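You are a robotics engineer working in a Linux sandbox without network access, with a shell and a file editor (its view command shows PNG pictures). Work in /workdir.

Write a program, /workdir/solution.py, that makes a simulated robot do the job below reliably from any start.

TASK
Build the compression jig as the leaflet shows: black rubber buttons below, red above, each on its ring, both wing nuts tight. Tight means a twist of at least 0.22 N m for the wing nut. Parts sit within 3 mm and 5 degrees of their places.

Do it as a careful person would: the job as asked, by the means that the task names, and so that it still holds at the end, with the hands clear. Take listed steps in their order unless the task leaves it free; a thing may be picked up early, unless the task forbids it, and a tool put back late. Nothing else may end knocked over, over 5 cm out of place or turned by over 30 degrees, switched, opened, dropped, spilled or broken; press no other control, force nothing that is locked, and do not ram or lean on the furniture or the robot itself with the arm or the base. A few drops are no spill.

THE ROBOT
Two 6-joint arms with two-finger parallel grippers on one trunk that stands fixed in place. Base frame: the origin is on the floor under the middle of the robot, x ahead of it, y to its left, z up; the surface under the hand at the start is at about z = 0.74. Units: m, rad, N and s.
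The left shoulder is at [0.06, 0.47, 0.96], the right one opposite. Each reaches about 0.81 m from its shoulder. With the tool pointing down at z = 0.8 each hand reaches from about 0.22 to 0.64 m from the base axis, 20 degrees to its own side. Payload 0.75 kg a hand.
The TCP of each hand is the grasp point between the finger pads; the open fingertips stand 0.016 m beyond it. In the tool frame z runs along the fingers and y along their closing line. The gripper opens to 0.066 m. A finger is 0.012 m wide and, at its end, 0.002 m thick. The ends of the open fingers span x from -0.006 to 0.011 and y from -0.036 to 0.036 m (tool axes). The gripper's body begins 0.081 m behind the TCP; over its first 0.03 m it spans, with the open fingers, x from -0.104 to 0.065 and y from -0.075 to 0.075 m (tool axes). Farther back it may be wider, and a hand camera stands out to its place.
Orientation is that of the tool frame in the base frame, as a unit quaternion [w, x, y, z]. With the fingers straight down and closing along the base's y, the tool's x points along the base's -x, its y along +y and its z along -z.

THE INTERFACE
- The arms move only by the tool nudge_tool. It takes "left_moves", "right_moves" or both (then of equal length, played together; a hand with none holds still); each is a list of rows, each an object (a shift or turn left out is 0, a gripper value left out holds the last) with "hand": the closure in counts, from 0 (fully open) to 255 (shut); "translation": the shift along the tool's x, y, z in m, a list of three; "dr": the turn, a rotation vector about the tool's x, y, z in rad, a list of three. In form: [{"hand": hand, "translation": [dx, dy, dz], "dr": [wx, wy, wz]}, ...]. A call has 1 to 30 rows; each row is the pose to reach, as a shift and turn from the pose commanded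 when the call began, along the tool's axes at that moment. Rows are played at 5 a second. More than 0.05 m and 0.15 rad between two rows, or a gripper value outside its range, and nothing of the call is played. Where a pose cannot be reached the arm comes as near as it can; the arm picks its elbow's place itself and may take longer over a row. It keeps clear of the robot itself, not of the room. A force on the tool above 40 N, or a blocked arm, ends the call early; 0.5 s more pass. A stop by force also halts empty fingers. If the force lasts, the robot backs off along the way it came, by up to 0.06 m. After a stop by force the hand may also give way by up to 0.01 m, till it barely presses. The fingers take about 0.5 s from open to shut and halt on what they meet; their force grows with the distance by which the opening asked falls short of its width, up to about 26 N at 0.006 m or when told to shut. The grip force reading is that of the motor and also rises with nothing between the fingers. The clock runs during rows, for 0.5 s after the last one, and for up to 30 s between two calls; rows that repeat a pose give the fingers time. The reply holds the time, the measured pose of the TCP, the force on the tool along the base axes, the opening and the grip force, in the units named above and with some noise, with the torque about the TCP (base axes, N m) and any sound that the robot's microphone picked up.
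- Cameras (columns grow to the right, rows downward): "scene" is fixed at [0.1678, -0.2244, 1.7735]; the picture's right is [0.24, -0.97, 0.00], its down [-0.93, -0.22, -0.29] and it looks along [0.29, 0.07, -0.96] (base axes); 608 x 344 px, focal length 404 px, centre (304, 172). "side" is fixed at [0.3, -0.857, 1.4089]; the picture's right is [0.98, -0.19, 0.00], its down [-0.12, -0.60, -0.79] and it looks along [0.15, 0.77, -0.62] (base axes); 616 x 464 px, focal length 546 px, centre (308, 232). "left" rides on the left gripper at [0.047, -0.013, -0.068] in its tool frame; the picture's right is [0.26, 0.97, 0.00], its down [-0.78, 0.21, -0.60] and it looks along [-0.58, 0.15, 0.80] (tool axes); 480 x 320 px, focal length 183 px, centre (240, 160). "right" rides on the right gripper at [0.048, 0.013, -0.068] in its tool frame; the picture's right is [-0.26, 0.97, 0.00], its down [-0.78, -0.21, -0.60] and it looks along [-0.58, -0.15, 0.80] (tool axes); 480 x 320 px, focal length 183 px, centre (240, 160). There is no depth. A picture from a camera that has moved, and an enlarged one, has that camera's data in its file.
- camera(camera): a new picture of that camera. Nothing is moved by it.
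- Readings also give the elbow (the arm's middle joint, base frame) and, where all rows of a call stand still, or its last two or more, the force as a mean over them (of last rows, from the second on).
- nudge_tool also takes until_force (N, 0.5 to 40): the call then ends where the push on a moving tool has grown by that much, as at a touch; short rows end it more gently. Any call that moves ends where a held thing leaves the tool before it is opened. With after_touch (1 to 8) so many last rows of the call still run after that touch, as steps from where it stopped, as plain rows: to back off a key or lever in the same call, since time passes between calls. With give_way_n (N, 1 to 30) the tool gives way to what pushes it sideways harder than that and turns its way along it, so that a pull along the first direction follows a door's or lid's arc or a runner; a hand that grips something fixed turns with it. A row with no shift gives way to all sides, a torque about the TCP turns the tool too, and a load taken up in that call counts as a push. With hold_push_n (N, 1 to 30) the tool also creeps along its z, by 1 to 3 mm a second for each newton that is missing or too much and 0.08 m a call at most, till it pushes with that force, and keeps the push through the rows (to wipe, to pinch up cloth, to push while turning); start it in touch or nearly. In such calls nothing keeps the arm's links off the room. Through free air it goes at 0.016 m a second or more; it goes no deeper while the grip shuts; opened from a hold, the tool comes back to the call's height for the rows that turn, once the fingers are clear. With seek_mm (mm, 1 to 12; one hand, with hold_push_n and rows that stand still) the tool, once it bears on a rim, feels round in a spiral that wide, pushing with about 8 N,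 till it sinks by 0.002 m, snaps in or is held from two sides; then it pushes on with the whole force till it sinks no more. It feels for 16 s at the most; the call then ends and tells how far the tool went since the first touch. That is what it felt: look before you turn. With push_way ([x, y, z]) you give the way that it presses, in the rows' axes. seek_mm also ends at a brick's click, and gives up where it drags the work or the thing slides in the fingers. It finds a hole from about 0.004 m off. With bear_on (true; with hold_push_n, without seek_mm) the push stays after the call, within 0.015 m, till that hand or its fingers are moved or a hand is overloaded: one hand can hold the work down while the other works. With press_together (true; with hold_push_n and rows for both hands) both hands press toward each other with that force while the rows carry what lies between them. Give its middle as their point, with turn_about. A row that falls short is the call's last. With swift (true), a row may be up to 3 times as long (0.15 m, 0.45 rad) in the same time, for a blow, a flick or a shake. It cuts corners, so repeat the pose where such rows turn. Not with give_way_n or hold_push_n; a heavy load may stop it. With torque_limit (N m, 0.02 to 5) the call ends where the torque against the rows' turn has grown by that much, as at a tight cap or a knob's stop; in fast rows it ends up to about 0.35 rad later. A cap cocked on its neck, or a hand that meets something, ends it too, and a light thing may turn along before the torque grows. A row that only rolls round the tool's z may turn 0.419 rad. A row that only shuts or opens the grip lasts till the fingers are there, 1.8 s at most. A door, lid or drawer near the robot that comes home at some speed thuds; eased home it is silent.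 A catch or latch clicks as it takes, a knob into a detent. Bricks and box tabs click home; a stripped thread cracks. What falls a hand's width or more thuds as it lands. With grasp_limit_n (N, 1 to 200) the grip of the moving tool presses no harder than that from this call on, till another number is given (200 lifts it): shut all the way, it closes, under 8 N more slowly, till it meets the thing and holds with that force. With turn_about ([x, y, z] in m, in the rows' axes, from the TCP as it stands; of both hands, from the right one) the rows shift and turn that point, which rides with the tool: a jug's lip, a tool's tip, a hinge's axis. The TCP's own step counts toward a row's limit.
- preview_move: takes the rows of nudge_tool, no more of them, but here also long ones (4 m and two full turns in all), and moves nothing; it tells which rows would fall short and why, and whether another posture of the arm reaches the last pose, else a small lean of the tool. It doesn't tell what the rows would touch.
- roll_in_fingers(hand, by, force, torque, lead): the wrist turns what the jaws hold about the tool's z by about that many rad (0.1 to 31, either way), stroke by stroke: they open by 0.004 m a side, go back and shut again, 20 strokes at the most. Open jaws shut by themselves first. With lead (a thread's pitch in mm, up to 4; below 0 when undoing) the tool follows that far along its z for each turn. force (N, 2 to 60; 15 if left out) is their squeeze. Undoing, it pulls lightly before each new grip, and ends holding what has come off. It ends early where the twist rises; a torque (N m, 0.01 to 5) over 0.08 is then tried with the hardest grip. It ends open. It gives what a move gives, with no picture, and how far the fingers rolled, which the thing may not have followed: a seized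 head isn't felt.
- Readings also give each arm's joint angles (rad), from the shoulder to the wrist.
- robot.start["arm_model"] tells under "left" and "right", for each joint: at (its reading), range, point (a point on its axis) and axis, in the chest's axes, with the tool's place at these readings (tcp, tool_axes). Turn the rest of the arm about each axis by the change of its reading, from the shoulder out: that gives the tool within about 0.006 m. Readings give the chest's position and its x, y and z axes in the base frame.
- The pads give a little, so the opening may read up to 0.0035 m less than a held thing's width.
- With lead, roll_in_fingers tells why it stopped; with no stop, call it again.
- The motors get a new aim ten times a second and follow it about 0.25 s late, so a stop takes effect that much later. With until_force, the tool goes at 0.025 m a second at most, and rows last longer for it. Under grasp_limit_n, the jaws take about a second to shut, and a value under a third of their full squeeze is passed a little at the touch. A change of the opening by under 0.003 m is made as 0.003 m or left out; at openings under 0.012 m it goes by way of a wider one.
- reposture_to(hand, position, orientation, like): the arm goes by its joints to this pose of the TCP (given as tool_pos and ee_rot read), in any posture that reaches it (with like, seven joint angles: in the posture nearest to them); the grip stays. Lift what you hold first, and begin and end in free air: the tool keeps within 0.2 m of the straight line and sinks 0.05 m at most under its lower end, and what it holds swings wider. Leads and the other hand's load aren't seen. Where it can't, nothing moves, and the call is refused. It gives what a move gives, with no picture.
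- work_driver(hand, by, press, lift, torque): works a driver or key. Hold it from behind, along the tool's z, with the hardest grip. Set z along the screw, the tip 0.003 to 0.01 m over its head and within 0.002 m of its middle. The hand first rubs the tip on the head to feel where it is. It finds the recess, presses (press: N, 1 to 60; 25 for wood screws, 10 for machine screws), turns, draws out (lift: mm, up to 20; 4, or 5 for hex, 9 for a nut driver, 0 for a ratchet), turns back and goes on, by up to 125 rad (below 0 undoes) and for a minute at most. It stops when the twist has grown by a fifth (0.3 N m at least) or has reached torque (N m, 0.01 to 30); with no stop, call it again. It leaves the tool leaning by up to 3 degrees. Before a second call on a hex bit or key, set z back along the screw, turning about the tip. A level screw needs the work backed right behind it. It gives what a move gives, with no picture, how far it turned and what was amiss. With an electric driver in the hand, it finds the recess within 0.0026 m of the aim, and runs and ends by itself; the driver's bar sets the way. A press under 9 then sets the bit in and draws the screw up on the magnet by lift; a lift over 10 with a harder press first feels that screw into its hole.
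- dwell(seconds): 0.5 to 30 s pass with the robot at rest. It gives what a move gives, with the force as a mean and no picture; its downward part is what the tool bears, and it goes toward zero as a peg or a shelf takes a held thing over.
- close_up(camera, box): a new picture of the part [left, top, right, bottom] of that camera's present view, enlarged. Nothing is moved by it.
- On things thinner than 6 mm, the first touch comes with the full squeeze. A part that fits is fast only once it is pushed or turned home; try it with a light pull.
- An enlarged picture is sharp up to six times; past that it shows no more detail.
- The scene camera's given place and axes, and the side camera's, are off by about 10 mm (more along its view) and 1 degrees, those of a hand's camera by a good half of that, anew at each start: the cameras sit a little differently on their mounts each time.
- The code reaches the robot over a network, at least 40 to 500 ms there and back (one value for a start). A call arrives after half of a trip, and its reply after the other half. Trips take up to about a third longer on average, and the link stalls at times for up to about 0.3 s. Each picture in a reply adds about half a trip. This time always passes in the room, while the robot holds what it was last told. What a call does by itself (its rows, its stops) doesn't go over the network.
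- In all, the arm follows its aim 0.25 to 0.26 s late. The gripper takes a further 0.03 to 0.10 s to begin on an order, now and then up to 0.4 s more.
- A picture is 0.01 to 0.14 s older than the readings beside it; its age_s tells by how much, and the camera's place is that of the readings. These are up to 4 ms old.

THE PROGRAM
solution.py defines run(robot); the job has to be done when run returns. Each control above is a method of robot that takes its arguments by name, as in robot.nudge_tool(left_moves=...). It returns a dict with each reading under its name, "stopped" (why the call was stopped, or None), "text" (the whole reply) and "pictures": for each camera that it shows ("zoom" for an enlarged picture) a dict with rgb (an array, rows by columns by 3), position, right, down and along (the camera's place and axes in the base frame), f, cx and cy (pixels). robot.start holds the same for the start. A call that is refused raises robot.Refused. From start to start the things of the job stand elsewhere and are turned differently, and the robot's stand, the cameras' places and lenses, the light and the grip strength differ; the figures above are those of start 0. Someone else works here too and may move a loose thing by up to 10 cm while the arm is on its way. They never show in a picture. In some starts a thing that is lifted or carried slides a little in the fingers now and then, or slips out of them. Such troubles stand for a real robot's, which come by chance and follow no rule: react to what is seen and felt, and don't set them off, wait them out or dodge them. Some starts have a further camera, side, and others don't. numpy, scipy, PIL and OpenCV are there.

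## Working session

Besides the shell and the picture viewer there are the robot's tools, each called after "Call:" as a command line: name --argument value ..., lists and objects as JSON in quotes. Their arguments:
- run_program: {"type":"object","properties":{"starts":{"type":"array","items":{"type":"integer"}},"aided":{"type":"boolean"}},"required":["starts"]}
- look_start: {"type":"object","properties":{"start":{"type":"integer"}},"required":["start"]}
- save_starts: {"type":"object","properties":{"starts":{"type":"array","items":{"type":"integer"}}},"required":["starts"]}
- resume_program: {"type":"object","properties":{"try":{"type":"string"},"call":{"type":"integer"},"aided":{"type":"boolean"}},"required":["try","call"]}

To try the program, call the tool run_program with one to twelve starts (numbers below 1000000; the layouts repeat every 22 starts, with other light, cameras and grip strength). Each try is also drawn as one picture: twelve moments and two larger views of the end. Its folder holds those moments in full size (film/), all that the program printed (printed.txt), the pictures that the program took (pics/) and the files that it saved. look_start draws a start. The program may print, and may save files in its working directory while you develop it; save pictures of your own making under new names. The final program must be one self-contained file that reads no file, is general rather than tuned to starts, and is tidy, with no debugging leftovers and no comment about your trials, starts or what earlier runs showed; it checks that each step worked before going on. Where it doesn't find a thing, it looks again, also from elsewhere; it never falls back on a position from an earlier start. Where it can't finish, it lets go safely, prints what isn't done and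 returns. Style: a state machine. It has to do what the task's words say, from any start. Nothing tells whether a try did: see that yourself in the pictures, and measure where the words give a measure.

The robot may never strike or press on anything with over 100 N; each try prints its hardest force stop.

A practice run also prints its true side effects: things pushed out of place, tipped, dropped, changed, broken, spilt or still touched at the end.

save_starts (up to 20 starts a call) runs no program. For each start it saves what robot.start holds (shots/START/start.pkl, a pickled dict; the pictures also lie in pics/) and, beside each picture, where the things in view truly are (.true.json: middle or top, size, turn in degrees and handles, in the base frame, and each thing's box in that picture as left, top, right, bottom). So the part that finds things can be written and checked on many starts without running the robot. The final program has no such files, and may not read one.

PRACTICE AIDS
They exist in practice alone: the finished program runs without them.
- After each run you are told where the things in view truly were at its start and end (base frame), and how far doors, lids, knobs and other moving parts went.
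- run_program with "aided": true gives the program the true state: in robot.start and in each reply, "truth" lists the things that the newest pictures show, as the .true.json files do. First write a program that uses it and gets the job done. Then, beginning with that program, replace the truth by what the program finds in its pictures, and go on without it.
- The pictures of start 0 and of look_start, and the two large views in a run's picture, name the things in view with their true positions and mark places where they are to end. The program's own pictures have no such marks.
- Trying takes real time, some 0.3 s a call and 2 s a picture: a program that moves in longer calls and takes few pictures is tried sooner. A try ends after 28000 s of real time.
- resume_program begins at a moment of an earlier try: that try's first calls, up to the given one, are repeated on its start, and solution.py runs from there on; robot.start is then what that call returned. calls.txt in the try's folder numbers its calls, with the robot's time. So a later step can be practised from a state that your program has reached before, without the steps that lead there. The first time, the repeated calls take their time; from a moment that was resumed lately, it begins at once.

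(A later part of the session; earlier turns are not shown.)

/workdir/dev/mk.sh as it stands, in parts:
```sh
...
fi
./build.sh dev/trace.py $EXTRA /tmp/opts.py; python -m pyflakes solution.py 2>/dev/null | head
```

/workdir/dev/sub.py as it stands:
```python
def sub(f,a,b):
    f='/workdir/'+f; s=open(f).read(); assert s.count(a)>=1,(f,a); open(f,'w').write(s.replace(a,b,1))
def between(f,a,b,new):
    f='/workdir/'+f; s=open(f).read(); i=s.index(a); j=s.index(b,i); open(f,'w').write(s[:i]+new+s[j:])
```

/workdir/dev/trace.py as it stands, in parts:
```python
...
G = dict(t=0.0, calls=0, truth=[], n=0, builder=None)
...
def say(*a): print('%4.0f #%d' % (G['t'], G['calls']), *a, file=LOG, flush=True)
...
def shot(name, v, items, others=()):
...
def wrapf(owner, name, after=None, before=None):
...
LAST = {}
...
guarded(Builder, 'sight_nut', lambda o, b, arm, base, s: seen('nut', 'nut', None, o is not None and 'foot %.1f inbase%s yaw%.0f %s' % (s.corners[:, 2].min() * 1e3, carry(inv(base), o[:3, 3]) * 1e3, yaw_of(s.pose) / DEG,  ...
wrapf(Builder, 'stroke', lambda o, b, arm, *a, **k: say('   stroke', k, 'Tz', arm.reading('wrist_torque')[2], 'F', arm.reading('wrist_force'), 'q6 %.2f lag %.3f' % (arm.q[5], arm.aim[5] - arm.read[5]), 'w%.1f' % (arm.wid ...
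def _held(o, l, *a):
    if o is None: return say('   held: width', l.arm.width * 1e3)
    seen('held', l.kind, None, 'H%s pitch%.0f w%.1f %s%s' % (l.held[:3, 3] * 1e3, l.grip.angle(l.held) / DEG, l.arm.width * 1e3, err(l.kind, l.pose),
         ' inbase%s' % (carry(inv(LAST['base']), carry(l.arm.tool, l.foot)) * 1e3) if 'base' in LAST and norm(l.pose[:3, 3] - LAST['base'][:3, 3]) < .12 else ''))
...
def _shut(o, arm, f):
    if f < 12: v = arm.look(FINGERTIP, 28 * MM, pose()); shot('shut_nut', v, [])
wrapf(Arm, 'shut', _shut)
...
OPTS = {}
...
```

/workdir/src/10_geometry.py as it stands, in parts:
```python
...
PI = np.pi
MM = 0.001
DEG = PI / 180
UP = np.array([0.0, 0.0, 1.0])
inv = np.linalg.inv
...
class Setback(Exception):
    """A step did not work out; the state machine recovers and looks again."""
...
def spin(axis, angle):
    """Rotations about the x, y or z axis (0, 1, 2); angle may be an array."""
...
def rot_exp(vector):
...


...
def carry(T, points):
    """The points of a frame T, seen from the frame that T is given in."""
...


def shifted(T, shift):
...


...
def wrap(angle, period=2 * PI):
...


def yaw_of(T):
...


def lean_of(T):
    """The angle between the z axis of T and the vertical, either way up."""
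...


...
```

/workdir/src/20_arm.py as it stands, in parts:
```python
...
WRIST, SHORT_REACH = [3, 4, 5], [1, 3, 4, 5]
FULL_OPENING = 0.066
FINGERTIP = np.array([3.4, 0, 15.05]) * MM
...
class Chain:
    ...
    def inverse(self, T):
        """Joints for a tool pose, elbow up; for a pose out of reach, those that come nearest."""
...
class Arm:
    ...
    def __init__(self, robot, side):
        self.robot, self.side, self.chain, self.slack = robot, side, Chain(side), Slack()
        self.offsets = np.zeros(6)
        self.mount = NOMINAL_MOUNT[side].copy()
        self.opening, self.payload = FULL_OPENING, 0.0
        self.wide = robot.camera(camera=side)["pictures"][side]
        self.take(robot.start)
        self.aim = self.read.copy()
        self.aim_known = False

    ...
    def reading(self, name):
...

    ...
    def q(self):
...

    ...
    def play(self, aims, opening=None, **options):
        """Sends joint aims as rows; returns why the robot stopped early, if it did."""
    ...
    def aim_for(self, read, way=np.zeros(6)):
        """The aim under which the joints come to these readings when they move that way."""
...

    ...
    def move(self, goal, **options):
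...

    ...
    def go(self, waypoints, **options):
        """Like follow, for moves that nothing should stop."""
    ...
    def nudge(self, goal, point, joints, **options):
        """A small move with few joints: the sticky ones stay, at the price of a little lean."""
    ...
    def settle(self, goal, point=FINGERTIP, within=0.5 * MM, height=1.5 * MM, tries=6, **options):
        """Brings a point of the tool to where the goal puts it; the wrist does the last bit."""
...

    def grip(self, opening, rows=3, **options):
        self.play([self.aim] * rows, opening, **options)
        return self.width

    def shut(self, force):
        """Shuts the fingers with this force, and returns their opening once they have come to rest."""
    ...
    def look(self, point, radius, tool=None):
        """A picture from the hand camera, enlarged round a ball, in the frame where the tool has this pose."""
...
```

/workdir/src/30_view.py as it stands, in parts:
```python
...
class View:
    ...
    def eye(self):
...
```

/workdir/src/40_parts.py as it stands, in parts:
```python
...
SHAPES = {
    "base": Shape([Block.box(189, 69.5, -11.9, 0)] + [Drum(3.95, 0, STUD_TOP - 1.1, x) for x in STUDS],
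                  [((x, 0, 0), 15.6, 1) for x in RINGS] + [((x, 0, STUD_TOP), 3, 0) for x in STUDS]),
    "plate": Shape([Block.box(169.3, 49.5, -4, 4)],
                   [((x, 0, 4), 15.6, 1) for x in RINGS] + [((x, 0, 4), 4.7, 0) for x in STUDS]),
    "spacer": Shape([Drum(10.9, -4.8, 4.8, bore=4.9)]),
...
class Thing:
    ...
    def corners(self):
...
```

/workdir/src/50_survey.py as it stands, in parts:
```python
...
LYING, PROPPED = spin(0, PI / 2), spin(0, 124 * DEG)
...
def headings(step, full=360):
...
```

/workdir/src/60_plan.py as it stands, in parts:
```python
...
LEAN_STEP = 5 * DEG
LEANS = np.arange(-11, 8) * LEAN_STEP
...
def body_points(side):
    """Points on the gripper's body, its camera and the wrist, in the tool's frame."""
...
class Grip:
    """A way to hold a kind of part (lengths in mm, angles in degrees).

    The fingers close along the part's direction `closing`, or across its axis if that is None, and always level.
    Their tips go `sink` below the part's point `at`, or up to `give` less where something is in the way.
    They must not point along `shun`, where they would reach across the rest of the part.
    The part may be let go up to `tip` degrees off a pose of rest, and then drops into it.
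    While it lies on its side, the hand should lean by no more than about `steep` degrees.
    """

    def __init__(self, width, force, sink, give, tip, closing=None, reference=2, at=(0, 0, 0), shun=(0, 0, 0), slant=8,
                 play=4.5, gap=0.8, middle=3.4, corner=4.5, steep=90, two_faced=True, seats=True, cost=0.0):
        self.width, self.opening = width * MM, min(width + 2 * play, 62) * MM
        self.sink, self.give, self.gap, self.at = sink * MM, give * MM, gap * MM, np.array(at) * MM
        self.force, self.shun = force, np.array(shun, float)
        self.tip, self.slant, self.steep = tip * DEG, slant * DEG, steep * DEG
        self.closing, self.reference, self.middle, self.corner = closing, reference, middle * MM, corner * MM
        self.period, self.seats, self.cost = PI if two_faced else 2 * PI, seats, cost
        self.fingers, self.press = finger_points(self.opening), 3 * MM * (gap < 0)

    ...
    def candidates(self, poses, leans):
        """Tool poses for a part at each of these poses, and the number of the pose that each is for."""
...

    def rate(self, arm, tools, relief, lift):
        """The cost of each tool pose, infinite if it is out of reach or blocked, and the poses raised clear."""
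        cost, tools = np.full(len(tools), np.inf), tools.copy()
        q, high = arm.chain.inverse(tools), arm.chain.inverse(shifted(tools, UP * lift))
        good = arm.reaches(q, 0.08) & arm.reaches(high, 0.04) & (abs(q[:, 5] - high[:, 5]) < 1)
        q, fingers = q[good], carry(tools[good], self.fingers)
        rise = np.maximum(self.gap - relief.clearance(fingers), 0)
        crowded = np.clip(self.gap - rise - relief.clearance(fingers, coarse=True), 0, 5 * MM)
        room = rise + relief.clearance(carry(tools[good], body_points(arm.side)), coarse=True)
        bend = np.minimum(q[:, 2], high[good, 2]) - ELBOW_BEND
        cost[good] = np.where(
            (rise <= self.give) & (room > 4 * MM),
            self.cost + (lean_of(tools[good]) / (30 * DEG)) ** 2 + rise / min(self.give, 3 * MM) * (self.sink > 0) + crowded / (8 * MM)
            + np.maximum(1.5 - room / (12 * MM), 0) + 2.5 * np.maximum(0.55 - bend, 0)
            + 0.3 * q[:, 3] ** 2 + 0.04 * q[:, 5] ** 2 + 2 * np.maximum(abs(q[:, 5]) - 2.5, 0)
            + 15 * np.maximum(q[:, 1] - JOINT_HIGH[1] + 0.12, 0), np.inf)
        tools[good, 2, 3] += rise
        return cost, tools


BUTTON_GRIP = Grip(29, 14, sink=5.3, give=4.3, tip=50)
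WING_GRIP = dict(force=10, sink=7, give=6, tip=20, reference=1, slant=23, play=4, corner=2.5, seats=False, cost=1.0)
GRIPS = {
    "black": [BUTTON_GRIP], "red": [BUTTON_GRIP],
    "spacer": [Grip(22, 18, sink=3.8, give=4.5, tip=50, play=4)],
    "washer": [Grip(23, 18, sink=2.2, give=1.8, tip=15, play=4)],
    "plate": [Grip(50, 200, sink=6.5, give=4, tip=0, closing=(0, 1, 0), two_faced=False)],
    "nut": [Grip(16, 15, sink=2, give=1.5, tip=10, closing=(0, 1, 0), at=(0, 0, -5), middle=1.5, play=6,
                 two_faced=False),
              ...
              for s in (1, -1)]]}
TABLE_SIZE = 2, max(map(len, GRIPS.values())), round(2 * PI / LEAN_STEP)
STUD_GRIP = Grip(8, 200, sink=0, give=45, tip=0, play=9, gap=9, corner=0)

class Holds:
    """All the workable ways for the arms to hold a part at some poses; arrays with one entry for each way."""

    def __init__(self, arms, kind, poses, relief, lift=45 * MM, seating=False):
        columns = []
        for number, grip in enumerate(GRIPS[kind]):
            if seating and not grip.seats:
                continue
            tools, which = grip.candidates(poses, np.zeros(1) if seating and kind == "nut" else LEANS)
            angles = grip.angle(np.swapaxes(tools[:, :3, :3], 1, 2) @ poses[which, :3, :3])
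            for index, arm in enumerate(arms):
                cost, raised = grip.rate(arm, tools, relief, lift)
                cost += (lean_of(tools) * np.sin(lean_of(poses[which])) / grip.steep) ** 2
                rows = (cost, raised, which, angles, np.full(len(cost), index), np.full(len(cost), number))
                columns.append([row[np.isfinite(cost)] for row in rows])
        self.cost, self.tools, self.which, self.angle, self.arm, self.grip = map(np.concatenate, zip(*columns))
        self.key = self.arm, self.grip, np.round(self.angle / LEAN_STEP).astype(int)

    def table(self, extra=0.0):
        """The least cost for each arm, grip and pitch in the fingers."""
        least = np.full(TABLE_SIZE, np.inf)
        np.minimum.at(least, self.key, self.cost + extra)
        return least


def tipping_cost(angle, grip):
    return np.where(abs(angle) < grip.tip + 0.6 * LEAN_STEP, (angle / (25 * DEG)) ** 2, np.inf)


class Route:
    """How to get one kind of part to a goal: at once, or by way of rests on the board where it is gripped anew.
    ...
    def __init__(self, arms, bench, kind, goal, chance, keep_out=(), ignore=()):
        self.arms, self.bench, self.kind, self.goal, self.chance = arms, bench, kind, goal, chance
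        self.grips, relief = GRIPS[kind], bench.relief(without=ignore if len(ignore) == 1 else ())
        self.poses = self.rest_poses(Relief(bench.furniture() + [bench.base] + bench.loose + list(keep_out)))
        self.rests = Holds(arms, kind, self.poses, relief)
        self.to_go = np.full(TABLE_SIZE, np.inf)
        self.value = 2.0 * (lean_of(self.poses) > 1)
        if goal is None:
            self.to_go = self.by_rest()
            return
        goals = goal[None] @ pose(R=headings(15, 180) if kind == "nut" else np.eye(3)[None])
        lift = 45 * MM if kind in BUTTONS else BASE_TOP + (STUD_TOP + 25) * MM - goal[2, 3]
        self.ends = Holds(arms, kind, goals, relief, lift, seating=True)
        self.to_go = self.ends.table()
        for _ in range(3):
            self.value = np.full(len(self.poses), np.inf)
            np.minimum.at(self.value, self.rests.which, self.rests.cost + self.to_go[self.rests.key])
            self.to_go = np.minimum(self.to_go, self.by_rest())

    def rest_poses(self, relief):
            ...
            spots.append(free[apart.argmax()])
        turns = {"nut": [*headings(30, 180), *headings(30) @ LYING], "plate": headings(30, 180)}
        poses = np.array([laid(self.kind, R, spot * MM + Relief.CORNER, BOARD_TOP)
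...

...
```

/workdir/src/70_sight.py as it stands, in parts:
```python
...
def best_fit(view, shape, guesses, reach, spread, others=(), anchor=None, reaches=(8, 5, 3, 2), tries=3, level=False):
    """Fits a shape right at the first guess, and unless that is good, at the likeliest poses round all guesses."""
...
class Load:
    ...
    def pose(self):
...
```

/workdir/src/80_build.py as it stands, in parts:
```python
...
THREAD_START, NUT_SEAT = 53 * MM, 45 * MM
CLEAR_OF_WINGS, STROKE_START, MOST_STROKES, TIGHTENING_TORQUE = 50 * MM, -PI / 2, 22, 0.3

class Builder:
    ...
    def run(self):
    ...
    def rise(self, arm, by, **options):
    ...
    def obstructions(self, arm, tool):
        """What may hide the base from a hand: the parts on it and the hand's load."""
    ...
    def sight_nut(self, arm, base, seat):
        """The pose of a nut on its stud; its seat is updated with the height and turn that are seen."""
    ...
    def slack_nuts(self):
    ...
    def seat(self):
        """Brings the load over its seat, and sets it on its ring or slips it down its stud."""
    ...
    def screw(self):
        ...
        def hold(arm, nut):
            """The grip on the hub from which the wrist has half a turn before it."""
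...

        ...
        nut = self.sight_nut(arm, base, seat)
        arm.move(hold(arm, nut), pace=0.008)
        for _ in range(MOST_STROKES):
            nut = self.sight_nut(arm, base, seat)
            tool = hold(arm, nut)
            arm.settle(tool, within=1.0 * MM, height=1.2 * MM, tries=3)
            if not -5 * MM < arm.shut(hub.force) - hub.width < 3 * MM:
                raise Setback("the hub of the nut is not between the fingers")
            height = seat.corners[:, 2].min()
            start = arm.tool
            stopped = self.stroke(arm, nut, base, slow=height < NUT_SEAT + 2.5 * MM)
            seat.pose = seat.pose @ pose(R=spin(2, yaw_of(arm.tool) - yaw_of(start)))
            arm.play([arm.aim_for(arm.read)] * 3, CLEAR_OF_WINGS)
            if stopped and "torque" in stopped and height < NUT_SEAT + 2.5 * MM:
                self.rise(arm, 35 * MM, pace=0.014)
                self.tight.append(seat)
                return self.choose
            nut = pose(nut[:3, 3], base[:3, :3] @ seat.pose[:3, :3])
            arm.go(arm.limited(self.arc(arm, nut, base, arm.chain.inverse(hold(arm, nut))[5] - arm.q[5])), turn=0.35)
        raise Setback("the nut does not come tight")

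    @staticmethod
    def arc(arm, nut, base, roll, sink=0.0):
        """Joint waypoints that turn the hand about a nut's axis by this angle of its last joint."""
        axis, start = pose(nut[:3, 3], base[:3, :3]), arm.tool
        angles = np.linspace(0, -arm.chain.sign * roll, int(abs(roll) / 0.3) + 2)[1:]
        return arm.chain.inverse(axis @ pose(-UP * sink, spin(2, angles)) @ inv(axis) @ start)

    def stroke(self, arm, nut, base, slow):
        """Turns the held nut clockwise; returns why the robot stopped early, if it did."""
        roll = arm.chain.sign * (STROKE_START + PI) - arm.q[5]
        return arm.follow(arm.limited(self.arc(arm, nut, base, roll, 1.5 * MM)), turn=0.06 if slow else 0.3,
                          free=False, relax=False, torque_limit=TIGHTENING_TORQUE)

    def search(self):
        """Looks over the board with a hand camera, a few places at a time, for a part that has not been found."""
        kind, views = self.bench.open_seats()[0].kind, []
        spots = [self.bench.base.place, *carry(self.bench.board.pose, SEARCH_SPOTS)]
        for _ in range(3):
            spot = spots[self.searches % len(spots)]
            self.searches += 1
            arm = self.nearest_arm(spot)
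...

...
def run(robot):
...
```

View /workdir/pics/m.png

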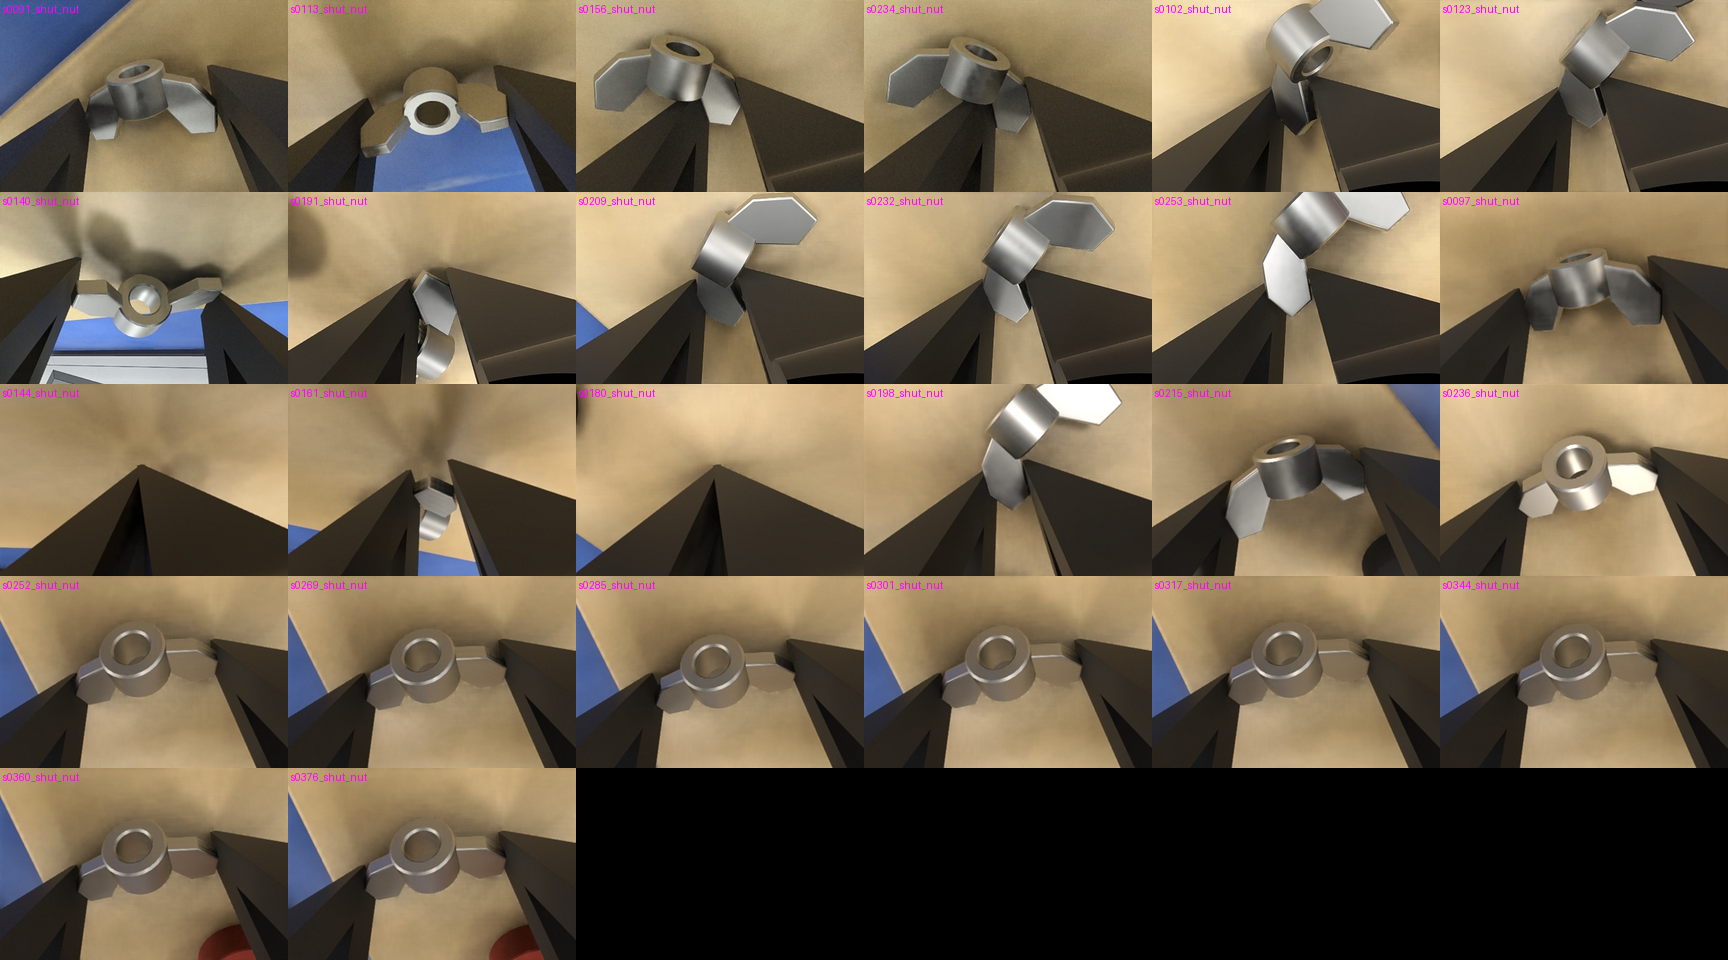

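```bash
cd /workdir; for s in 5; do sed -n '/SCREW/,$p' runs/023_start$s/trace.txt | grep -v settled | cut -c1-150 | head -75; done
```

```text
 372 #186 SCREW
 379 #188    base base trust0.92 [364.9 -53.1 764.9] err[-10.1  -3.1] yaw-0.2
 379 #189    nut nut trust0.84 foot 53.0 inbase[-70.  -0.  63.] yaw-143 notruth
 382 #191    nut nut trust0.79 foot 52.3 inbase[-69.4   0.9  62.3] yaw-143 notruth
 389 #194    shut w15.1 miss [-168.4  358.8   66.7]
 394 #195    stroke {'slow': np.False_} Tz 0.11 F [ 5.6 10.8 -5.9] q6 1.55 lag 0.009 w15.1
 399 #198    nut nut trust0.84 foot 53.0 inbase[-69.9   1.   63. ] yaw-32 notruth
 406 #201    shut w15.1 miss [-168.7  356.6   66.8]
 409 #202    stroke {'slow': np.False_} Tz 0.14 F [ 3.1  6.3 -3.1] q6 1.56 lag 0.005 w15.1
 414 #205    nut nut trust0.85 foot 52.0 inbase[-70.2   0.2  62. ] yaw148 notruth
 421 #208    shut w15.2 miss [-168.2  356.8   66.7]
 425 #209    stroke {'slow': np.False_} Tz 0.2 F [ 6.8 12.1 -2.5] q6 1.54 lag 0.011 w15.1
 430 #212    nut nut trust0.85 foot 51.7 inbase[-70.   -0.1  61.7] yaw-32 notruth
 439 #216    shut w15.2 miss [-168.6  356.7   65.4]
 443 #217    stroke {'slow': np.False_} Tz 0.14 F [ 6.4 12.5 -2.6] q6 1.54 lag 0.006 w15.2
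 448 #220    nut nut trust0.85 foot 50.9 inbase[-69.6  -0.3  60.9] yaw148 notruth
 455 #223    shut w15.2 miss [-167.6  356.5   66.2]
 458 #224    stroke {'slow': np.False_} Tz 0.19 F [ 6.8 12.6 -2.8] q6 1.54 lag 0.011 w15.2
 464 #227    nut nut trust0.85 foot 49.9 inbase[-70.    1.1  59.9] yaw-32 notruth
 474 #232    shut w15.2 miss [-169.   356.6   64.7]
 478 #233    stroke {'slow': np.False_} Tz 0.08 F [ 7.5 10.1 -2.6] q6 1.56 lag 0.009 w15.1
 483 #236    nut nut trust0.85 foot 49.3 inbase[-70.4   0.2  59.3] yaw148 notruth
 491 #240    shut w15.2 miss [-168.7  357.    64.4]
 495 #241    stroke {'slow': np.False_} Tz 0.17 F [ 6.  11.7 -4.4] q6 1.55 lag 0.005 w15.2
 500 #244    nut nut trust0.84 foot 49.0 inbase[-70.2   0.   59. ] yaw-33 notruth
 508 #248    shut w15.1 miss [-168.5  355.8   62.4]
 512 #249    stroke {'slow': np.False_} Tz 0.13 F [ 7.6 11.6 -2.8] q6 1.56 lag 0.006 w15.1
 517 #252    nut nut trust0.81 foot 48.2 inbase[-70.3  -0.2  58.2] yaw148 notruth
 524 #255    shut w15.1 miss [-168.7  356.1   63.5]
 528 #256    stroke {'slow': np.False_} Tz 0.16 F [ 7.9 13.  -3.6] q6 1.55 lag 0.012 w15.1
 534 #259    nut nut trust0.85 foot 47.5 inbase[-70.5  -0.3  57.5] yaw-32 notruth
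 540 #262    shut w15.2 miss [-168.3  355.9   62.3]
 544 #263    stroke {'slow': np.False_} Tz 0.16 F [ 6.8 12.2 -4. ] q6 1.55 lag 0.009 w15.2
 549 #266    nut nut trust0.83 foot 46.8 inbase[-70.6  -0.2  56.8] yaw148 notruth
 556 #269    shut w15.2 miss [-168.8  355.    61.7]
 572 #271    stroke {'slow': np.True_} Tz 0.06 F [ 6.  11.1 -3.2] q6 1.56 lag 0.004 w14.3
 577 #274    nut nut trust0.78 foot 46.6 inbase[-71.1  -1.5  56.6] yaw-11 notruth
 584 #277    shut w15.2 miss [-168.6  355.    60.7]
 600 #280    stroke {'slow': np.True_} Tz 0.41 F [ 4.7  7.7 -5. ] q6 1.54 lag 0.025 w15.4
 605 #283    nut nut trust0.79 foot 46.1 inbase[-72.7  -0.   56.1] yaw-174 notruth
 615 #287    shut w15.1 miss [-170.5  358.    61.4]
 631 #289   SOUND ['heard: thud, thud, thud']
 634 #290   STOP nudge_tool stopped in row 7 (right hand): the held thing left the tool; the commanded pose is now the measured one
 634 #290   SOUND ['heard: thud']
 634 #290    stroke {'slow': np.True_} Tz -0.02 F [0.7 1.3 1.2] q6 1.56 lag 0.000 w0.0
 639 #293 !! SETBACK the nut is not to be seen on its stud
 639 #293    nut nut trust0.42 [293.2 -56.8 824. ] notruth
 639 #293 RECOVER
 643 #295 SURVEY
 650 #304 !! SETBACK the base is not to be seen
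 650 #304 RECOVER
 650 #304 SURVEY
 650 #311 !! SETBACK the base is not to be seen
 650 #311 RECOVER
 650 #311 SURVEY
 650 #318 !! SETBACK the base is not to be seen
 650 #318 RECOVER
 650 #318 STOPPED BY OPTS
 650 #318 END cpu 39
```

```bash
cd /workdir; for s in 9; do sed -n '/SCREW/,$p' runs/023_start$s/trace.txt | grep -v settled | cut -c1-150 | head -50; done; echo; sed -n '/SCREW/,$p' runs/023_start8/trace.txt | grep "SCREW\|STOP\|SETBACK\|stroke" | cut -c1-150 | sed 's/np.//' | awk 'NR%1==0' | head -70
```

```text
 258 #169 SCREW
 271 #172    base base trust0.94 [409.2 -27.3 763.1] err[0.2 4.7] yaw0.9
 271 #173    nut nut trust0.85 foot 54.1 inbase[-70.2  -0.6  64.1] yaw-60 notruth
 273 #175    nut nut trust0.85 foot 52.9 inbase[-68.6  -1.1  62.9] yaw-60 notruth
 279 #179    shut w15.1 miss [  3.3 189.7  64. ]
 283 #180    stroke {'slow': np.False_} Tz 0.16 F [ 11.6 -19.2  -4.5] q6 -1.56 lag -0.011 w14.3
 288 #183    nut nut trust0.89 foot 52.9 inbase[-68.7  -0.8  62.9] yaw95 notruth
 296 #188    shut w15.4 miss [  2.7 190.6  63.7]
 300 #189    stroke {'slow': np.False_} Tz 0.17 F [  9.3 -14.7  -2.7] q6 -1.57 lag -0.007 w14.3
 304 #192    nut nut trust0.86 foot 52.5 inbase[-69.2  -0.4  62.5] yaw-86 notruth
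 310 #195    shut w15.4 miss [  2.8 189.7  65.3]
 314 #196    stroke {'slow': np.False_} Tz 0.14 F [ 10.6 -18.7  -4.2] q6 -1.55 lag -0.006 w14.3
 318 #199    nut nut trust0.88 foot 52.0 inbase[-68.4  -0.3  62. ] yaw95 notruth
 327 #204    shut w15.1 miss [  3.  188.8  66.5]
 330 #205    stroke {'slow': np.False_} Tz 0.15 F [  9.6 -15.2  -2.9] q6 -1.55 lag -0.010 w14.3
 335 #208    nut nut trust0.88 foot 51.3 inbase[-67.4  -0.1  61.3] yaw-85 notruth
 342 #212    shut w15.1 miss [  3.3 188.1  63.4]
 346 #213    stroke {'slow': np.False_} Tz 0.19 F [ 10.  -16.4  -2.7] q6 -1.56 lag -0.008 w14.3
 350 #216    nut nut trust0.84 foot 50.6 inbase[-65.7  -0.8  60.6] yaw96 notruth
 359 #221    shut w15.1 miss [  4.5 187.2  62.5]
 363 #222    stroke {'slow': np.False_} Tz 0.13 F [  8.2 -11.6  -2.7] q6 -1.55 lag -0.007 w14.3
 367 #225    nut nut trust0.85 foot 51.2 inbase[-65.2  -1.   61.2] yaw-86 notruth
 374 #229    shut w15.1 miss [  4.8 187.4  63.1]
 378 #230    stroke {'slow': np.False_} Tz 0.2 F [  8.8 -13.6  -0.6] q6 -1.55 lag -0.012 w14.3
 382 #233    nut nut trust0.85 foot 50.3 inbase[-65.3  -1.2  60.3] yaw95 notruth
 391 #238    shut w15.1 miss [  4.9 186.1  62.3]
 396 #239    stroke {'slow': np.False_} Tz 0.11 F [  9.6 -15.2  -3.1] q6 -1.55 lag -0.005 w14.3
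 401 #242    nut nut trust0.80 foot 49.9 inbase[-64.5  -1.1  59.9] yaw-85 notruth
 408 #246    shut w15.1 miss [  5.6 185.8  61.7]
 412 #247    stroke {'slow': np.False_} Tz 0.12 F [  8.7 -13.1  -3.8] q6 -1.56 lag -0.006 w14.3
 416 #250    nut nut trust0.47 foot 45.3 inbase[-67.8   0.8  55.3] yaw95 notruth
 423 #254    shut w15.4 miss [  5.3 189.7  58. ]
 437 #257    stroke {'slow': np.True_} Tz 0.14 F [ 5.3 -7.7 -4.7] q6 -1.55 lag -0.004 w14.3
 442 #260    nut nut trust0.81 foot 48.5 inbase[-68.4   1.4  58.5] yaw-85 notruth
 449 #264    shut w15.4 miss [  3.8 191.4  60.8]
 452 #265    stroke {'slow': np.False_} Tz 0.18 F [  6.9 -11.   -4.1] q6 -1.55 lag -0.007 w14.3
 457 #268    nut nut trust0.83 foot 47.8 inbase[-68.3   1.4  57.8] yaw95 notruth
 463 #271    shut w15.4 miss [  3.1 192.4  58.1]
 467 #272    stroke {'slow': np.False_} Tz 0.35 F [ 2.1 -3.8 -5. ] q6 -1.55 lag -0.013 w15.4
 471 #275    nut nut trust0.81 foot 47.6 inbase[-67.    3.2  57.6] yaw-70 notruth
 479 #279    shut w15.1 miss [  6.8 190.8  58.8]
 483 #280   SOUND ['heard: thud']
 483 #280    stroke {'slow': np.False_} Tz 0.44 F [  4.5 -16.6  -2. ] q6 -1.55 lag -0.017 w15.4
 487 #283 !! SETBACK the nut is not to be seen on its stud
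 487 #283    nut nut trust0.15 [360.1  15.3 820.8] notruth
 487 #283 RECOVER
 490 #285 SURVEY
 497 #293    survey 14 [('red', [601.0, 297.0, 754.0], 90), ('spacer', [658.0, 159.0, 751.0], 47)] base [313.5   0.3 -13.4]
 497 #293 CHOOSE
 497 #293 SCREW

 384 #241 SCREW
 402 #250    stroke {'slow': False_} Tz 0.13 F [ 7.4  5.3 -4.6] q6 1.57 lag 0.005 w14.3
 416 #257    stroke {'slow': False_} Tz 0.17 F [ 8.8  8.1 -5. ] q6 1.56 lag 0.009 w15.2
 431 #265    stroke {'slow': False_} Tz 0.11 F [-4.3 -6.1  0.2] q6 1.58 lag 0.009 w14.3
 445 #272    stroke {'slow': False_} Tz 0.08 F [-8.  -9.9  2.5] q6 1.59 lag 0.012 w15.2
 458 #279    stroke {'slow': False_} Tz 0.09 F [-7.2 -7.4  0.6] q6 1.59 lag 0.008 w14.3
 475 #287    stroke {'slow': False_} Tz 0.14 F [-9.9 -8.9  3.5] q6 1.60 lag 0.006 w15.2
 488 #294    stroke {'slow': False_} Tz 0.17 F [-9.3 -7.6  3.7] q6 1.60 lag 0.015 w15.2
 504 #303    stroke {'slow': False_} Tz 0.13 F [ 6.   7.  -4.7] q6 1.58 lag 0.006 w14.3
 521 #312    stroke {'slow': False_} Tz 0.11 F [ 4.5  5.2 -5. ] q6 1.56 lag 0.004 w15.2
 536 #320    stroke {'slow': False_} Tz 0.13 F [ 8.5  9.4 -5.5] q6 1.55 lag 0.010 w14.3
 551 #328    stroke {'slow': False_} Tz 0.06 F [ 9.   8.5 -4.8] q6 1.56 lag 0.003 w15.2
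 565 #335    stroke {'slow': False_} Tz 0.65 F [ 7.   6.6 -3.2] q6 1.56 lag 0.028 w15.5
 591 #344    stroke {'slow': True_} Tz 0.63 F [ 8.6  5.2 -1.9] q6 1.55 lag 0.026 w15.5
 619 #354    stroke {'slow': True_} Tz 0.57 F [ 7.   6.4 -2.7] q6 1.54 lag 0.019 w15.5
 645 #363    stroke {'slow': True_} Tz 0.61 F [ 4.3  3.2 -2.3] q6 1.55 lag 0.023 w15.5
 650 #366 !! SETBACK the nut is not to be seen on its stud
 659 #376 SCREW
 686 #387    stroke {'slow': False_} Tz 0.11 F [ 2.6  4.2 -7.4] q6 1.55 lag 0.010 w14.3
 701 #394    stroke {'slow': False_} Tz 0.07 F [ 5.2  3.8 -1.4] q6 1.54 lag 0.000 w14.3
 715 #401    stroke {'slow': False_} Tz 0.08 F [ 8.6  5.5 -7.3] q6 1.53 lag 0.011 w14.3
 730 #408    stroke {'slow': False_} Tz 0.11 F [ 8.6  6.5 -6.6] q6 1.55 lag 0.010 w14.3
 746 #416    stroke {'slow': False_} Tz 0.1 F [ 7.9  7.6 -0.1] q6 1.58 lag 0.008 w14.3
 760 #423    stroke {'slow': False_} Tz 0.18 F [-5.4 -3.6  7. ] q6 1.60 lag 0.009 w14.3
 776 #431    stroke {'slow': False_} Tz 0.21 F [-5.3 -3.1  0.3] q6 1.62 lag 0.014 w14.3
 790 #438    stroke {'slow': False_} Tz 0.14 F [-5.8 -4.3  3.4] q6 1.61 lag 0.008 w14.3
 803 #445    stroke {'slow': False_} Tz 0.18 F [ 7.5  6.5 -7.8] q6 1.57 lag 0.005 w14.3
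 818 #452    stroke {'slow': False_} Tz 0.19 F [ 5.2  5.4 -3.1] q6 1.55 lag 0.006 w14.3
 845 #462    stroke {'slow': True_} Tz 0.12 F [ 8.   7.2 -8.9] q6 1.54 lag 0.007 w14.3
 872 #471    stroke {'slow': True_} Tz 0.39 F [ 3.3  4.  -1. ] q6 1.53 lag 0.014 w15.5
 888 #479   STOP nudge_tool stopped in row 11 (right hand): the torque grew by the amount asked; the commanded pose is now the measured one
 888 #479    stroke {'slow': True_} Tz 0.03 F [2.6 1.4 0.3] q6 -1.71 lag 0.000 w14.6
 891 #481 SCREW
 894 #484 !! SETBACK the base is not where it was
 903 #494 SCREW
 937 #505    stroke {'slow': True_} Tz 0.63 F [7.6 6.  0.4] q6 1.55 lag 0.025 w15.8
 963 #514    stroke {'slow': True_} Tz 0.54 F [ 7.6  3.4 -2.3] q6 1.55 lag 0.020 w15.5
 992 #524    stroke {'slow': True_} Tz 0.56 F [ 5.   5.2 -3.9] q6 1.55 lag 0.020 w15.5
1023 #534    stroke {'slow': True_} Tz 0.5 F [ 8.9  5.7 -2.8] q6 1.56 lag 0.024 w15.5
1038 #541   STOP nudge_tool stopped in row 13 (right hand): the torque grew by the amount asked; the commanded pose is now the measured one
1038 #541    stroke {'slow': True_} Tz 0.08 F [ 0.   0.3 -0.2] q6 -1.57 lag 0.000 w15.5
```

```bash
cd /workdir; python - <<'E'
import sys; sys.path.insert(0,'dev')
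from sub import *
f='src/60_plan.py'
sub(f,"""    While it lies on its side, the hand should lean by no more than about `steep` degrees.
""","""    A grip that `rights` its part takes it lying on its side, and puts it down nearly upright.
""")
sub(f,"steep=90, two_faced=True, seats=True, cost=0.0):","two_faced=True, seats=True, rights=False, cost=0.0):")
sub(f,"self.force, self.shun = force, np.array(shun, float)\n        self.tip, self.slant, self.steep = tip * DEG, slant * DEG, steep * DEG",
 "self.force, self.tip, self.slant, self.shun = force, tip * DEG, slant * DEG, np.array(shun, float)")
sub(f,"self.period, self.seats, self.cost = PI if two_faced else 2 * PI, seats, cost","self.period, self.seats, self.rights, self.cost = PI if two_faced else 2 * PI, seats, rights, cost")
sub(f,"""    def rate(self, arm, tools, relief, lift):""","""    def rightings(self, shape):
        \"\"\"For each pitch in the fingers: its angle, the cost, and the tool's pose relative to the upright part.

        The part is tilted, just enough for the hand to clear the board, and drops upright when it is let go.
        \"\"\"
        helds = inv(self.candidates(pose(R=LYING[None]), LEANS)[0]) @ pose(R=LYING)
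        tilts = np.arange(0, 36, 3) * DEG
        parts = pose(R=rot_exp((tilts[:, None, None] * headings(10)[..., 0]).reshape(-1, 3)))
        floor = shape.corners[:, 2].min()
        parts[:, 2, 3] = floor - carry(parts, shape.corners)[..., 2].min(1)
        body, found = np.vstack([body_points("left"), body_points("right")]), []
        for held in helds:
            tools = parts @ inv(held)
            room, drop = (carry(tools, points)[..., 2].min(1) - floor for points in (body, self.fingers))
            cost = (lean_of(parts) / (20 * DEG)) ** 2 + np.maximum(4 - room / (4 * MM), 0) + np.maximum(2 - drop / MM, 0)
            if cost.min() < 5:
                found.append((self.angle(held), cost.min(), tools[cost.argmin()]))
        return map(np.array, zip(*found))

    def rate(self, arm, tools, relief, lift):""")
between(f,"WING_GRIP = dict","GRIPS = {","")
between(f,"""    "nut": [Grip(16""","TABLE_SIZE","""    "nut": [Grip(16, 15, sink=2, give=1.5, tip=10, closing=(0, 1, 0), at=(0, 0, -5), middle=0.8, play=6,
                 two_faced=False),
            Grip(40, 6, sink=8.5, give=5, tip=5, closing=(1, 0, 0), at=(0, 0, 2), slant=22, gap=-0.5,
                 two_faced=False, seats=False, rights=True, cost=4.0),
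            *[Grip(11.5, 15, sink=6, give=5, tip=5, closing=(0.82, 0, -0.57 * s), at=(15 * s, 0, 3),
                   shun=(0.57 * s, 0, 0.82), slant=23, play=3.5, corner=2.5, two_faced=False, seats=False, rights=True)
              for s in (1, -1)]]}
""")
between(f,"class Holds:","    def table(self","""class Holds:
    \"\"\"All the workable ways for the arms to hold a part at some poses; arrays with one entry for each way.\"\"\"

    def __init__(self, arms, kind, poses, relief, lift=45 * MM, seating=False, righting=False):
        columns = []
        for number, grip in enumerate(GRIPS[kind]):
            if seating and not grip.seats:
                continue
            if grip.rights:
                usable = np.flatnonzero(poses[:, 2, 2] < 0.9)
                tools, which = grip.candidates(poses[usable], LEANS)
                which = usable[which]
            else:
                tools, which = grip.candidates(poses, np.zeros(1) if seating and kind == "nut" else LEANS)
            angles = grip.angle(np.swapaxes(tools[:, :3, :3], 1, 2) @ poses[which, :3, :3])
            ways = [(tools, which, angles, 0.0)]
            if righting and grip.rights:
                upright = np.flatnonzero(poses[:, 2, 2] > 0.9)
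                for angle, cost, tool in zip(*grip.rightings(SHAPES[kind])):
                    ways.append((poses[upright] @ tool, upright, np.full(len(upright), angle),
                                 cost - 0.8 * (lean_of(tool) / (30 * DEG)) ** 2))
            for tools, which, angles, extra in ways:
                for index, arm in enumerate(arms):
                    cost, raised = grip.rate(arm, tools, relief, lift)
                    rows = (cost + extra, raised, which, angles, np.full(len(cost), index), np.full(len(cost), number))
                    columns.append([row[np.isfinite(cost)] for row in rows])
        self.cost, self.tools, self.which, self.angle, self.arm, self.grip = map(np.concatenate, zip(*columns))
        self.key = self.arm, self.grip, np.round(self.angle / LEAN_STEP).astype(int)

""")
sub(f,"self.rests = Holds(arms, kind, self.poses, relief)","self.rests = Holds(arms, kind, self.poses, relief, righting=True)")
sub(f,"""turns = {"nut": [*headings(30, 180), *headings(30) @ LYING]""","""turns = {"nut": [*headings(30), *headings(30) @ LYING]""")
f='src/20_arm.py'
sub(f,"""    def grip(self, opening, rows=3""","""    def roll(self, angle):
        \"\"\"Turns the hand clockwise, seen from behind, with the last joint alone.\"\"\"
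        angles = np.linspace(0, self.chain.sign * angle, int(abs(angle) / 0.33) + 2)[1:]
        stopped = self.play(self.aim + np.outer(angles, np.eye(6)[5]), swift=True)
        if stopped:
            raise Setback(f"the {self.side} hand was stopped: {stopped}")

    def grip(self, opening, rows=3""")
sub(f,"""        self.opening, self.payload = FULL_OPENING, 0.0
""","""        self.opening, self.payload, self.free_twists = FULL_OPENING, 0.0, [0.15]
""")
f='src/80_build.py'
sub(f,"CLEAR_OF_WINGS, STROKE_START, MOST_STROKES, TIGHTENING_TORQUE = 50 * MM, -PI / 2, 22, 0.3","CLEAR_OF_WINGS, STROKE_START, STROKE_END, MOST_STROKES = 52 * MM, -PI / 2, PI / 2, 22\nTIGHTENING_TORQUE = 0.34")
between(f,"""        arm.move(hold(arm, nut), pace=0.008)""","""    def search(self):""","""        arm.move(hold(arm, nut), pace=0.008)
        for _ in range(MOST_STROKES):
            nut = self.sight_nut(arm, base, seat)
            base = shifted(base, (nut[:3, 3] - carry(base, seat.place)) * [1, 1, 0])
            tool, height = hold(arm, nut), seat.corners[:, 2].min()
            arm.settle(tool, within=0.8 * MM, height=1.2 * MM, tries=3)
            if not -5 * MM < arm.shut(hub.force) - hub.width < 3 * MM:
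                raise Setback("the hub of the nut is not between the fingers")
            arm.nudge(shifted(arm.tool, -UP * 0.8 * MM), FINGERTIP, SHORT_REACH, free=False)
            start = arm.tool
            tight = self.stroke(arm, PI if height > NUT_SEAT + 4.5 * MM else 18 * DEG)
            seat.pose = seat.pose @ pose(R=spin(2, yaw_of(arm.tool) - yaw_of(start)))
            arm.play([arm.aim_for(arm.read)] * 3, CLEAR_OF_WINGS)
            if tight:
                self.rise(arm, 35 * MM, pace=0.014)
                if height > NUT_SEAT + 3.5 * MM:
                    raise Setback("the nut jams before it is down")
                self.tight.append(seat)
                return self.choose
            nut = pose(nut[:3, 3], base[:3, :3] @ seat.pose[:3, :3])
            arm.roll(arm.chain.sign * (arm.chain.inverse(hold(arm, nut))[5] - arm.q[5]))
        raise Setback("the nut does not come tight")

    def stroke(self, arm, step):
        \"\"\"Turns the held nut step by step, in small steps once it resists; returns whether it has come tight.\"\"\"
        twist = strained = 0.0
        while STROKE_END - arm.chain.sign * arm.q[5] > 3 * DEG or twist > 0.15:
            turn = 2 * DEG if twist > 0.12 else min(step, STROKE_END - arm.chain.sign * arm.q[5])
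            arm.roll(turn)
            twist = arm.reading("wrist_torque")[2] - np.median(arm.free_twists)
            if twist > TIGHTENING_TORQUE:
                return True
            if twist < 0.12:
                arm.free_twists.append(arm.reading("wrist_torque")[2])
            strained += turn * (twist > 0.15)
            if strained > 60 * DEG:
                raise Setback("the nut does not come tight, or the base turns with it")
        return False

""")
f='dev/trace.py'
between(f,"wrapf(Builder, 'stroke'","def _held","""def _roll(o, arm, a):
    if arm.width > .03: return
    tz = arm.reading('wrist_torque')[2]; x = ''
    if tz > .24 and OPTS.get('watch', 1):
        b = G['builder']; seat = b.slack_nuts()[0]; v = arm.look(carry(b.bench.base.pose, seat.place), .06); B = LAST['base']
        fb = best_fit(v, SHAPES['base'], [B @ pose(seat.place * [1, 0, 0], spin(2, -k * 4 * DEG)) @ pose(-seat.place * [1, 0, 0]) for k in range(8)], .004, [.003] * 3 + [.01, .01, .1], b.obstructions(arm, arm.tool))
        shot('roll', v, [(SHAPES['base'], fb.pose)]); x = 'base yaw %.1f (%.2f) true %s' % (wrap(yaw_of(fb.pose) - yaw_of(B)) / DEG, fb.trust, [(t['name'][:4], t['yaw']) for t in G['truth'] if t['name'][:4] in ('wing', 'comp')])
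    say('     roll %.0f' % (a / DEG), 'Tz', tz, 'q6 %.0f lag %.3f' % (arm.q[5] / DEG, arm.aim[5] - arm.read[5]), 'w%.1f' % (arm.width * 1e3), x)
wrapf(Arm, 'roll', _roll)
""")
sub(f,"        b.run()","        G['builder'] = b; b.run()")
sub(f,"if f < 12: v","if f < 12 or 8 < arm.width * 1e3 < 13: v")
E
cat dev/mock.py | head -120
```

```text
"""Runs the state machine from a snapshot on an ideal robot with blind, trusting vision: finds Python errors and planning dead ends."""
exec(open('/workdir/dev/lib.py').read())
import time,traceback
class Mock:
    class Refused(Exception): pass
    def __init__(s,b): s.b=b; s.t=0; s.q={a.side:a.read.copy() for a in b.arms}; s.cmd={a.side:a.chain.forward(a.read) for a in b.arms}; s.w={'left':.066,'right':.066}; s.turned=0; s.calls=0
    def reply(s,stopped=None):
        r=dict(stopped=stopped,time=s.t,text=''); s.calls+=1
        for a in s.b.arms:
            h=a.side; q=s.q[h]; T=a.chain.forward(q); x,y,z,w=Rotation.from_matrix(T[:3,:3]).as_quat()
            r.update({h+'_tool_pos':T[:3,3],h+'_ee_rot':[w,x,y,z],h+'_joint angles':np.insert(q,2,0),h+'_grip_width':s.w[h],h+'_wrist_torque':[0,0,.45*bool(stopped)],h+'_wrist_force':[0,0,0]})
        return r
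    def nudge_tool(s,left_moves=None,right_moves=None,**k):
        h='left' if left_moves else 'right'; rows=left_moves or right_moves; c=Chain(h); assert len(rows)<=30; prev=np.eye(4); lim=3 if k.get('swift') else 1
        for r in rows:
            S=pose(r['translation'],rot_exp(r['dr'])); d=difference(S,prev); assert norm(d[:3])<=.05*lim and norm(d[3:])<=.15*lim,d; prev=S
        s.cmd[h]=s.cmd[h]@S; s.q[h]=c.inverse(s.cmd[h]); s.t+=.2*len(rows)+.8
        w=.066*(1-rows[-1]['hand']/255); s.w[h]=w if w>.001 else s.width
        if 'torque_limit' in k and s.seat.corners[:,2].min()<.0462: return s.reply('the torque grew')
        if 'torque_limit' in k: s.seat.pose[2,3]-=.0005
        return s.reply()
    def reposture_to(s,hand,position,orientation,like):
        w,x,y,z=orientation; s.cmd[hand]=pose(position,Rotation.from_quat([x,y,z,w]).as_matrix()); s.q[hand]=Chain(hand).inverse(s.cmd[hand]); return s.reply()
    def close_up(s,camera,box): return dict(pictures=dict(zoom=PIC))
    def camera(s,camera): return dict(pictures={camera:PIC})
    def dwell(s,seconds): return s.reply()
PIC=dict(rgb=np.zeros((320,480,3),np.uint8),f=183.,cx=240,cy=160)
def _fit(s,sights,start,*a,**k): s.pose,s.support,s.count,s.information=start,1.,99,np.eye(6)*1e7
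Fit.__init__=_fit; View.search=lambda *a,**k:[]; Slack.learn=lambda *a:None; Slack.lag=lambda *a:np.zeros(6)
Builder.sight_loose=lambda *a:None; Bench.survey=lambda *a:None
log=[]
def hook(name,f):
    g=getattr(Builder,name)
    def h(b,*a,**k): f(b,*a,**k); return g(b,*a,**k)
    h.__name__=name; setattr(Builder,name,h)
hook('take',lambda b,arm,grip,tool,t,*a:(setattr(b.robot,'width',grip.width-.001),log.append('%s:%s%d%+d'%(t.kind[:2],arm.side[0].upper(),GRIPS[t.kind].index(grip),round(np.arcsin(tool[2,0])/DEG)))))
hook('drag',lambda b:(setattr(b.robot,'width',.008),log.append('DRAG')))
hook('screw',lambda b:(setattr(b.robot,'width',.0152),setattr(b.robot,'seat',b.slack_nuts()[0]),log.append('SCREW')))
hook('set_down',lambda b:log.append('~'))
def _rec(b):
    if b.setbacks>3: raise KeyboardInterrupt
hook('recover',_rec)
for spec in sys.argv[1:]:
    log.clear(); t0=time.time()
    if spec.isdigit():
        b=Builder.__new__(Builder); old=load_snap(runs('*')[-1],9999); b.__dict__.update(old.__dict__); b.bench=pickle.load(open(f'/workdir/dev/bench{spec}.pkl','rb')); b.bench.seats=leaflet_seats(); b.load=None; b.parked=set()
        for t in b.bench.loose+[b.bench.base]: t.shape=SHAPES[t.kind]
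        for a in b.arms: a.offsets=np.zeros(6); a.read=a.chain.inverse(pose([.3,-.3*a.chain.sign,.95],DOWN))
    else: run,call=spec.split(':'); b=load_snap(run,int(call))
    fresh=Builder.__new__(Builder); m=Mock(b); m.start=m.reply(); Builder.__init__(fresh,m)
    for a,o in zip(fresh.arms,b.arms): a.offsets=o.offsets; a.aim_known=True
    fresh.bench=b.bench; fresh.calibrated=True; m.b=fresh
    try: fresh.run()
    except KeyboardInterrupt: print('GAVE UP')
    print(spec,'%.0fs cpu, %.0fs sim, %d calls'%(time.time()-t0,m.t,m.calls),' '.join(log),flush=True)
```

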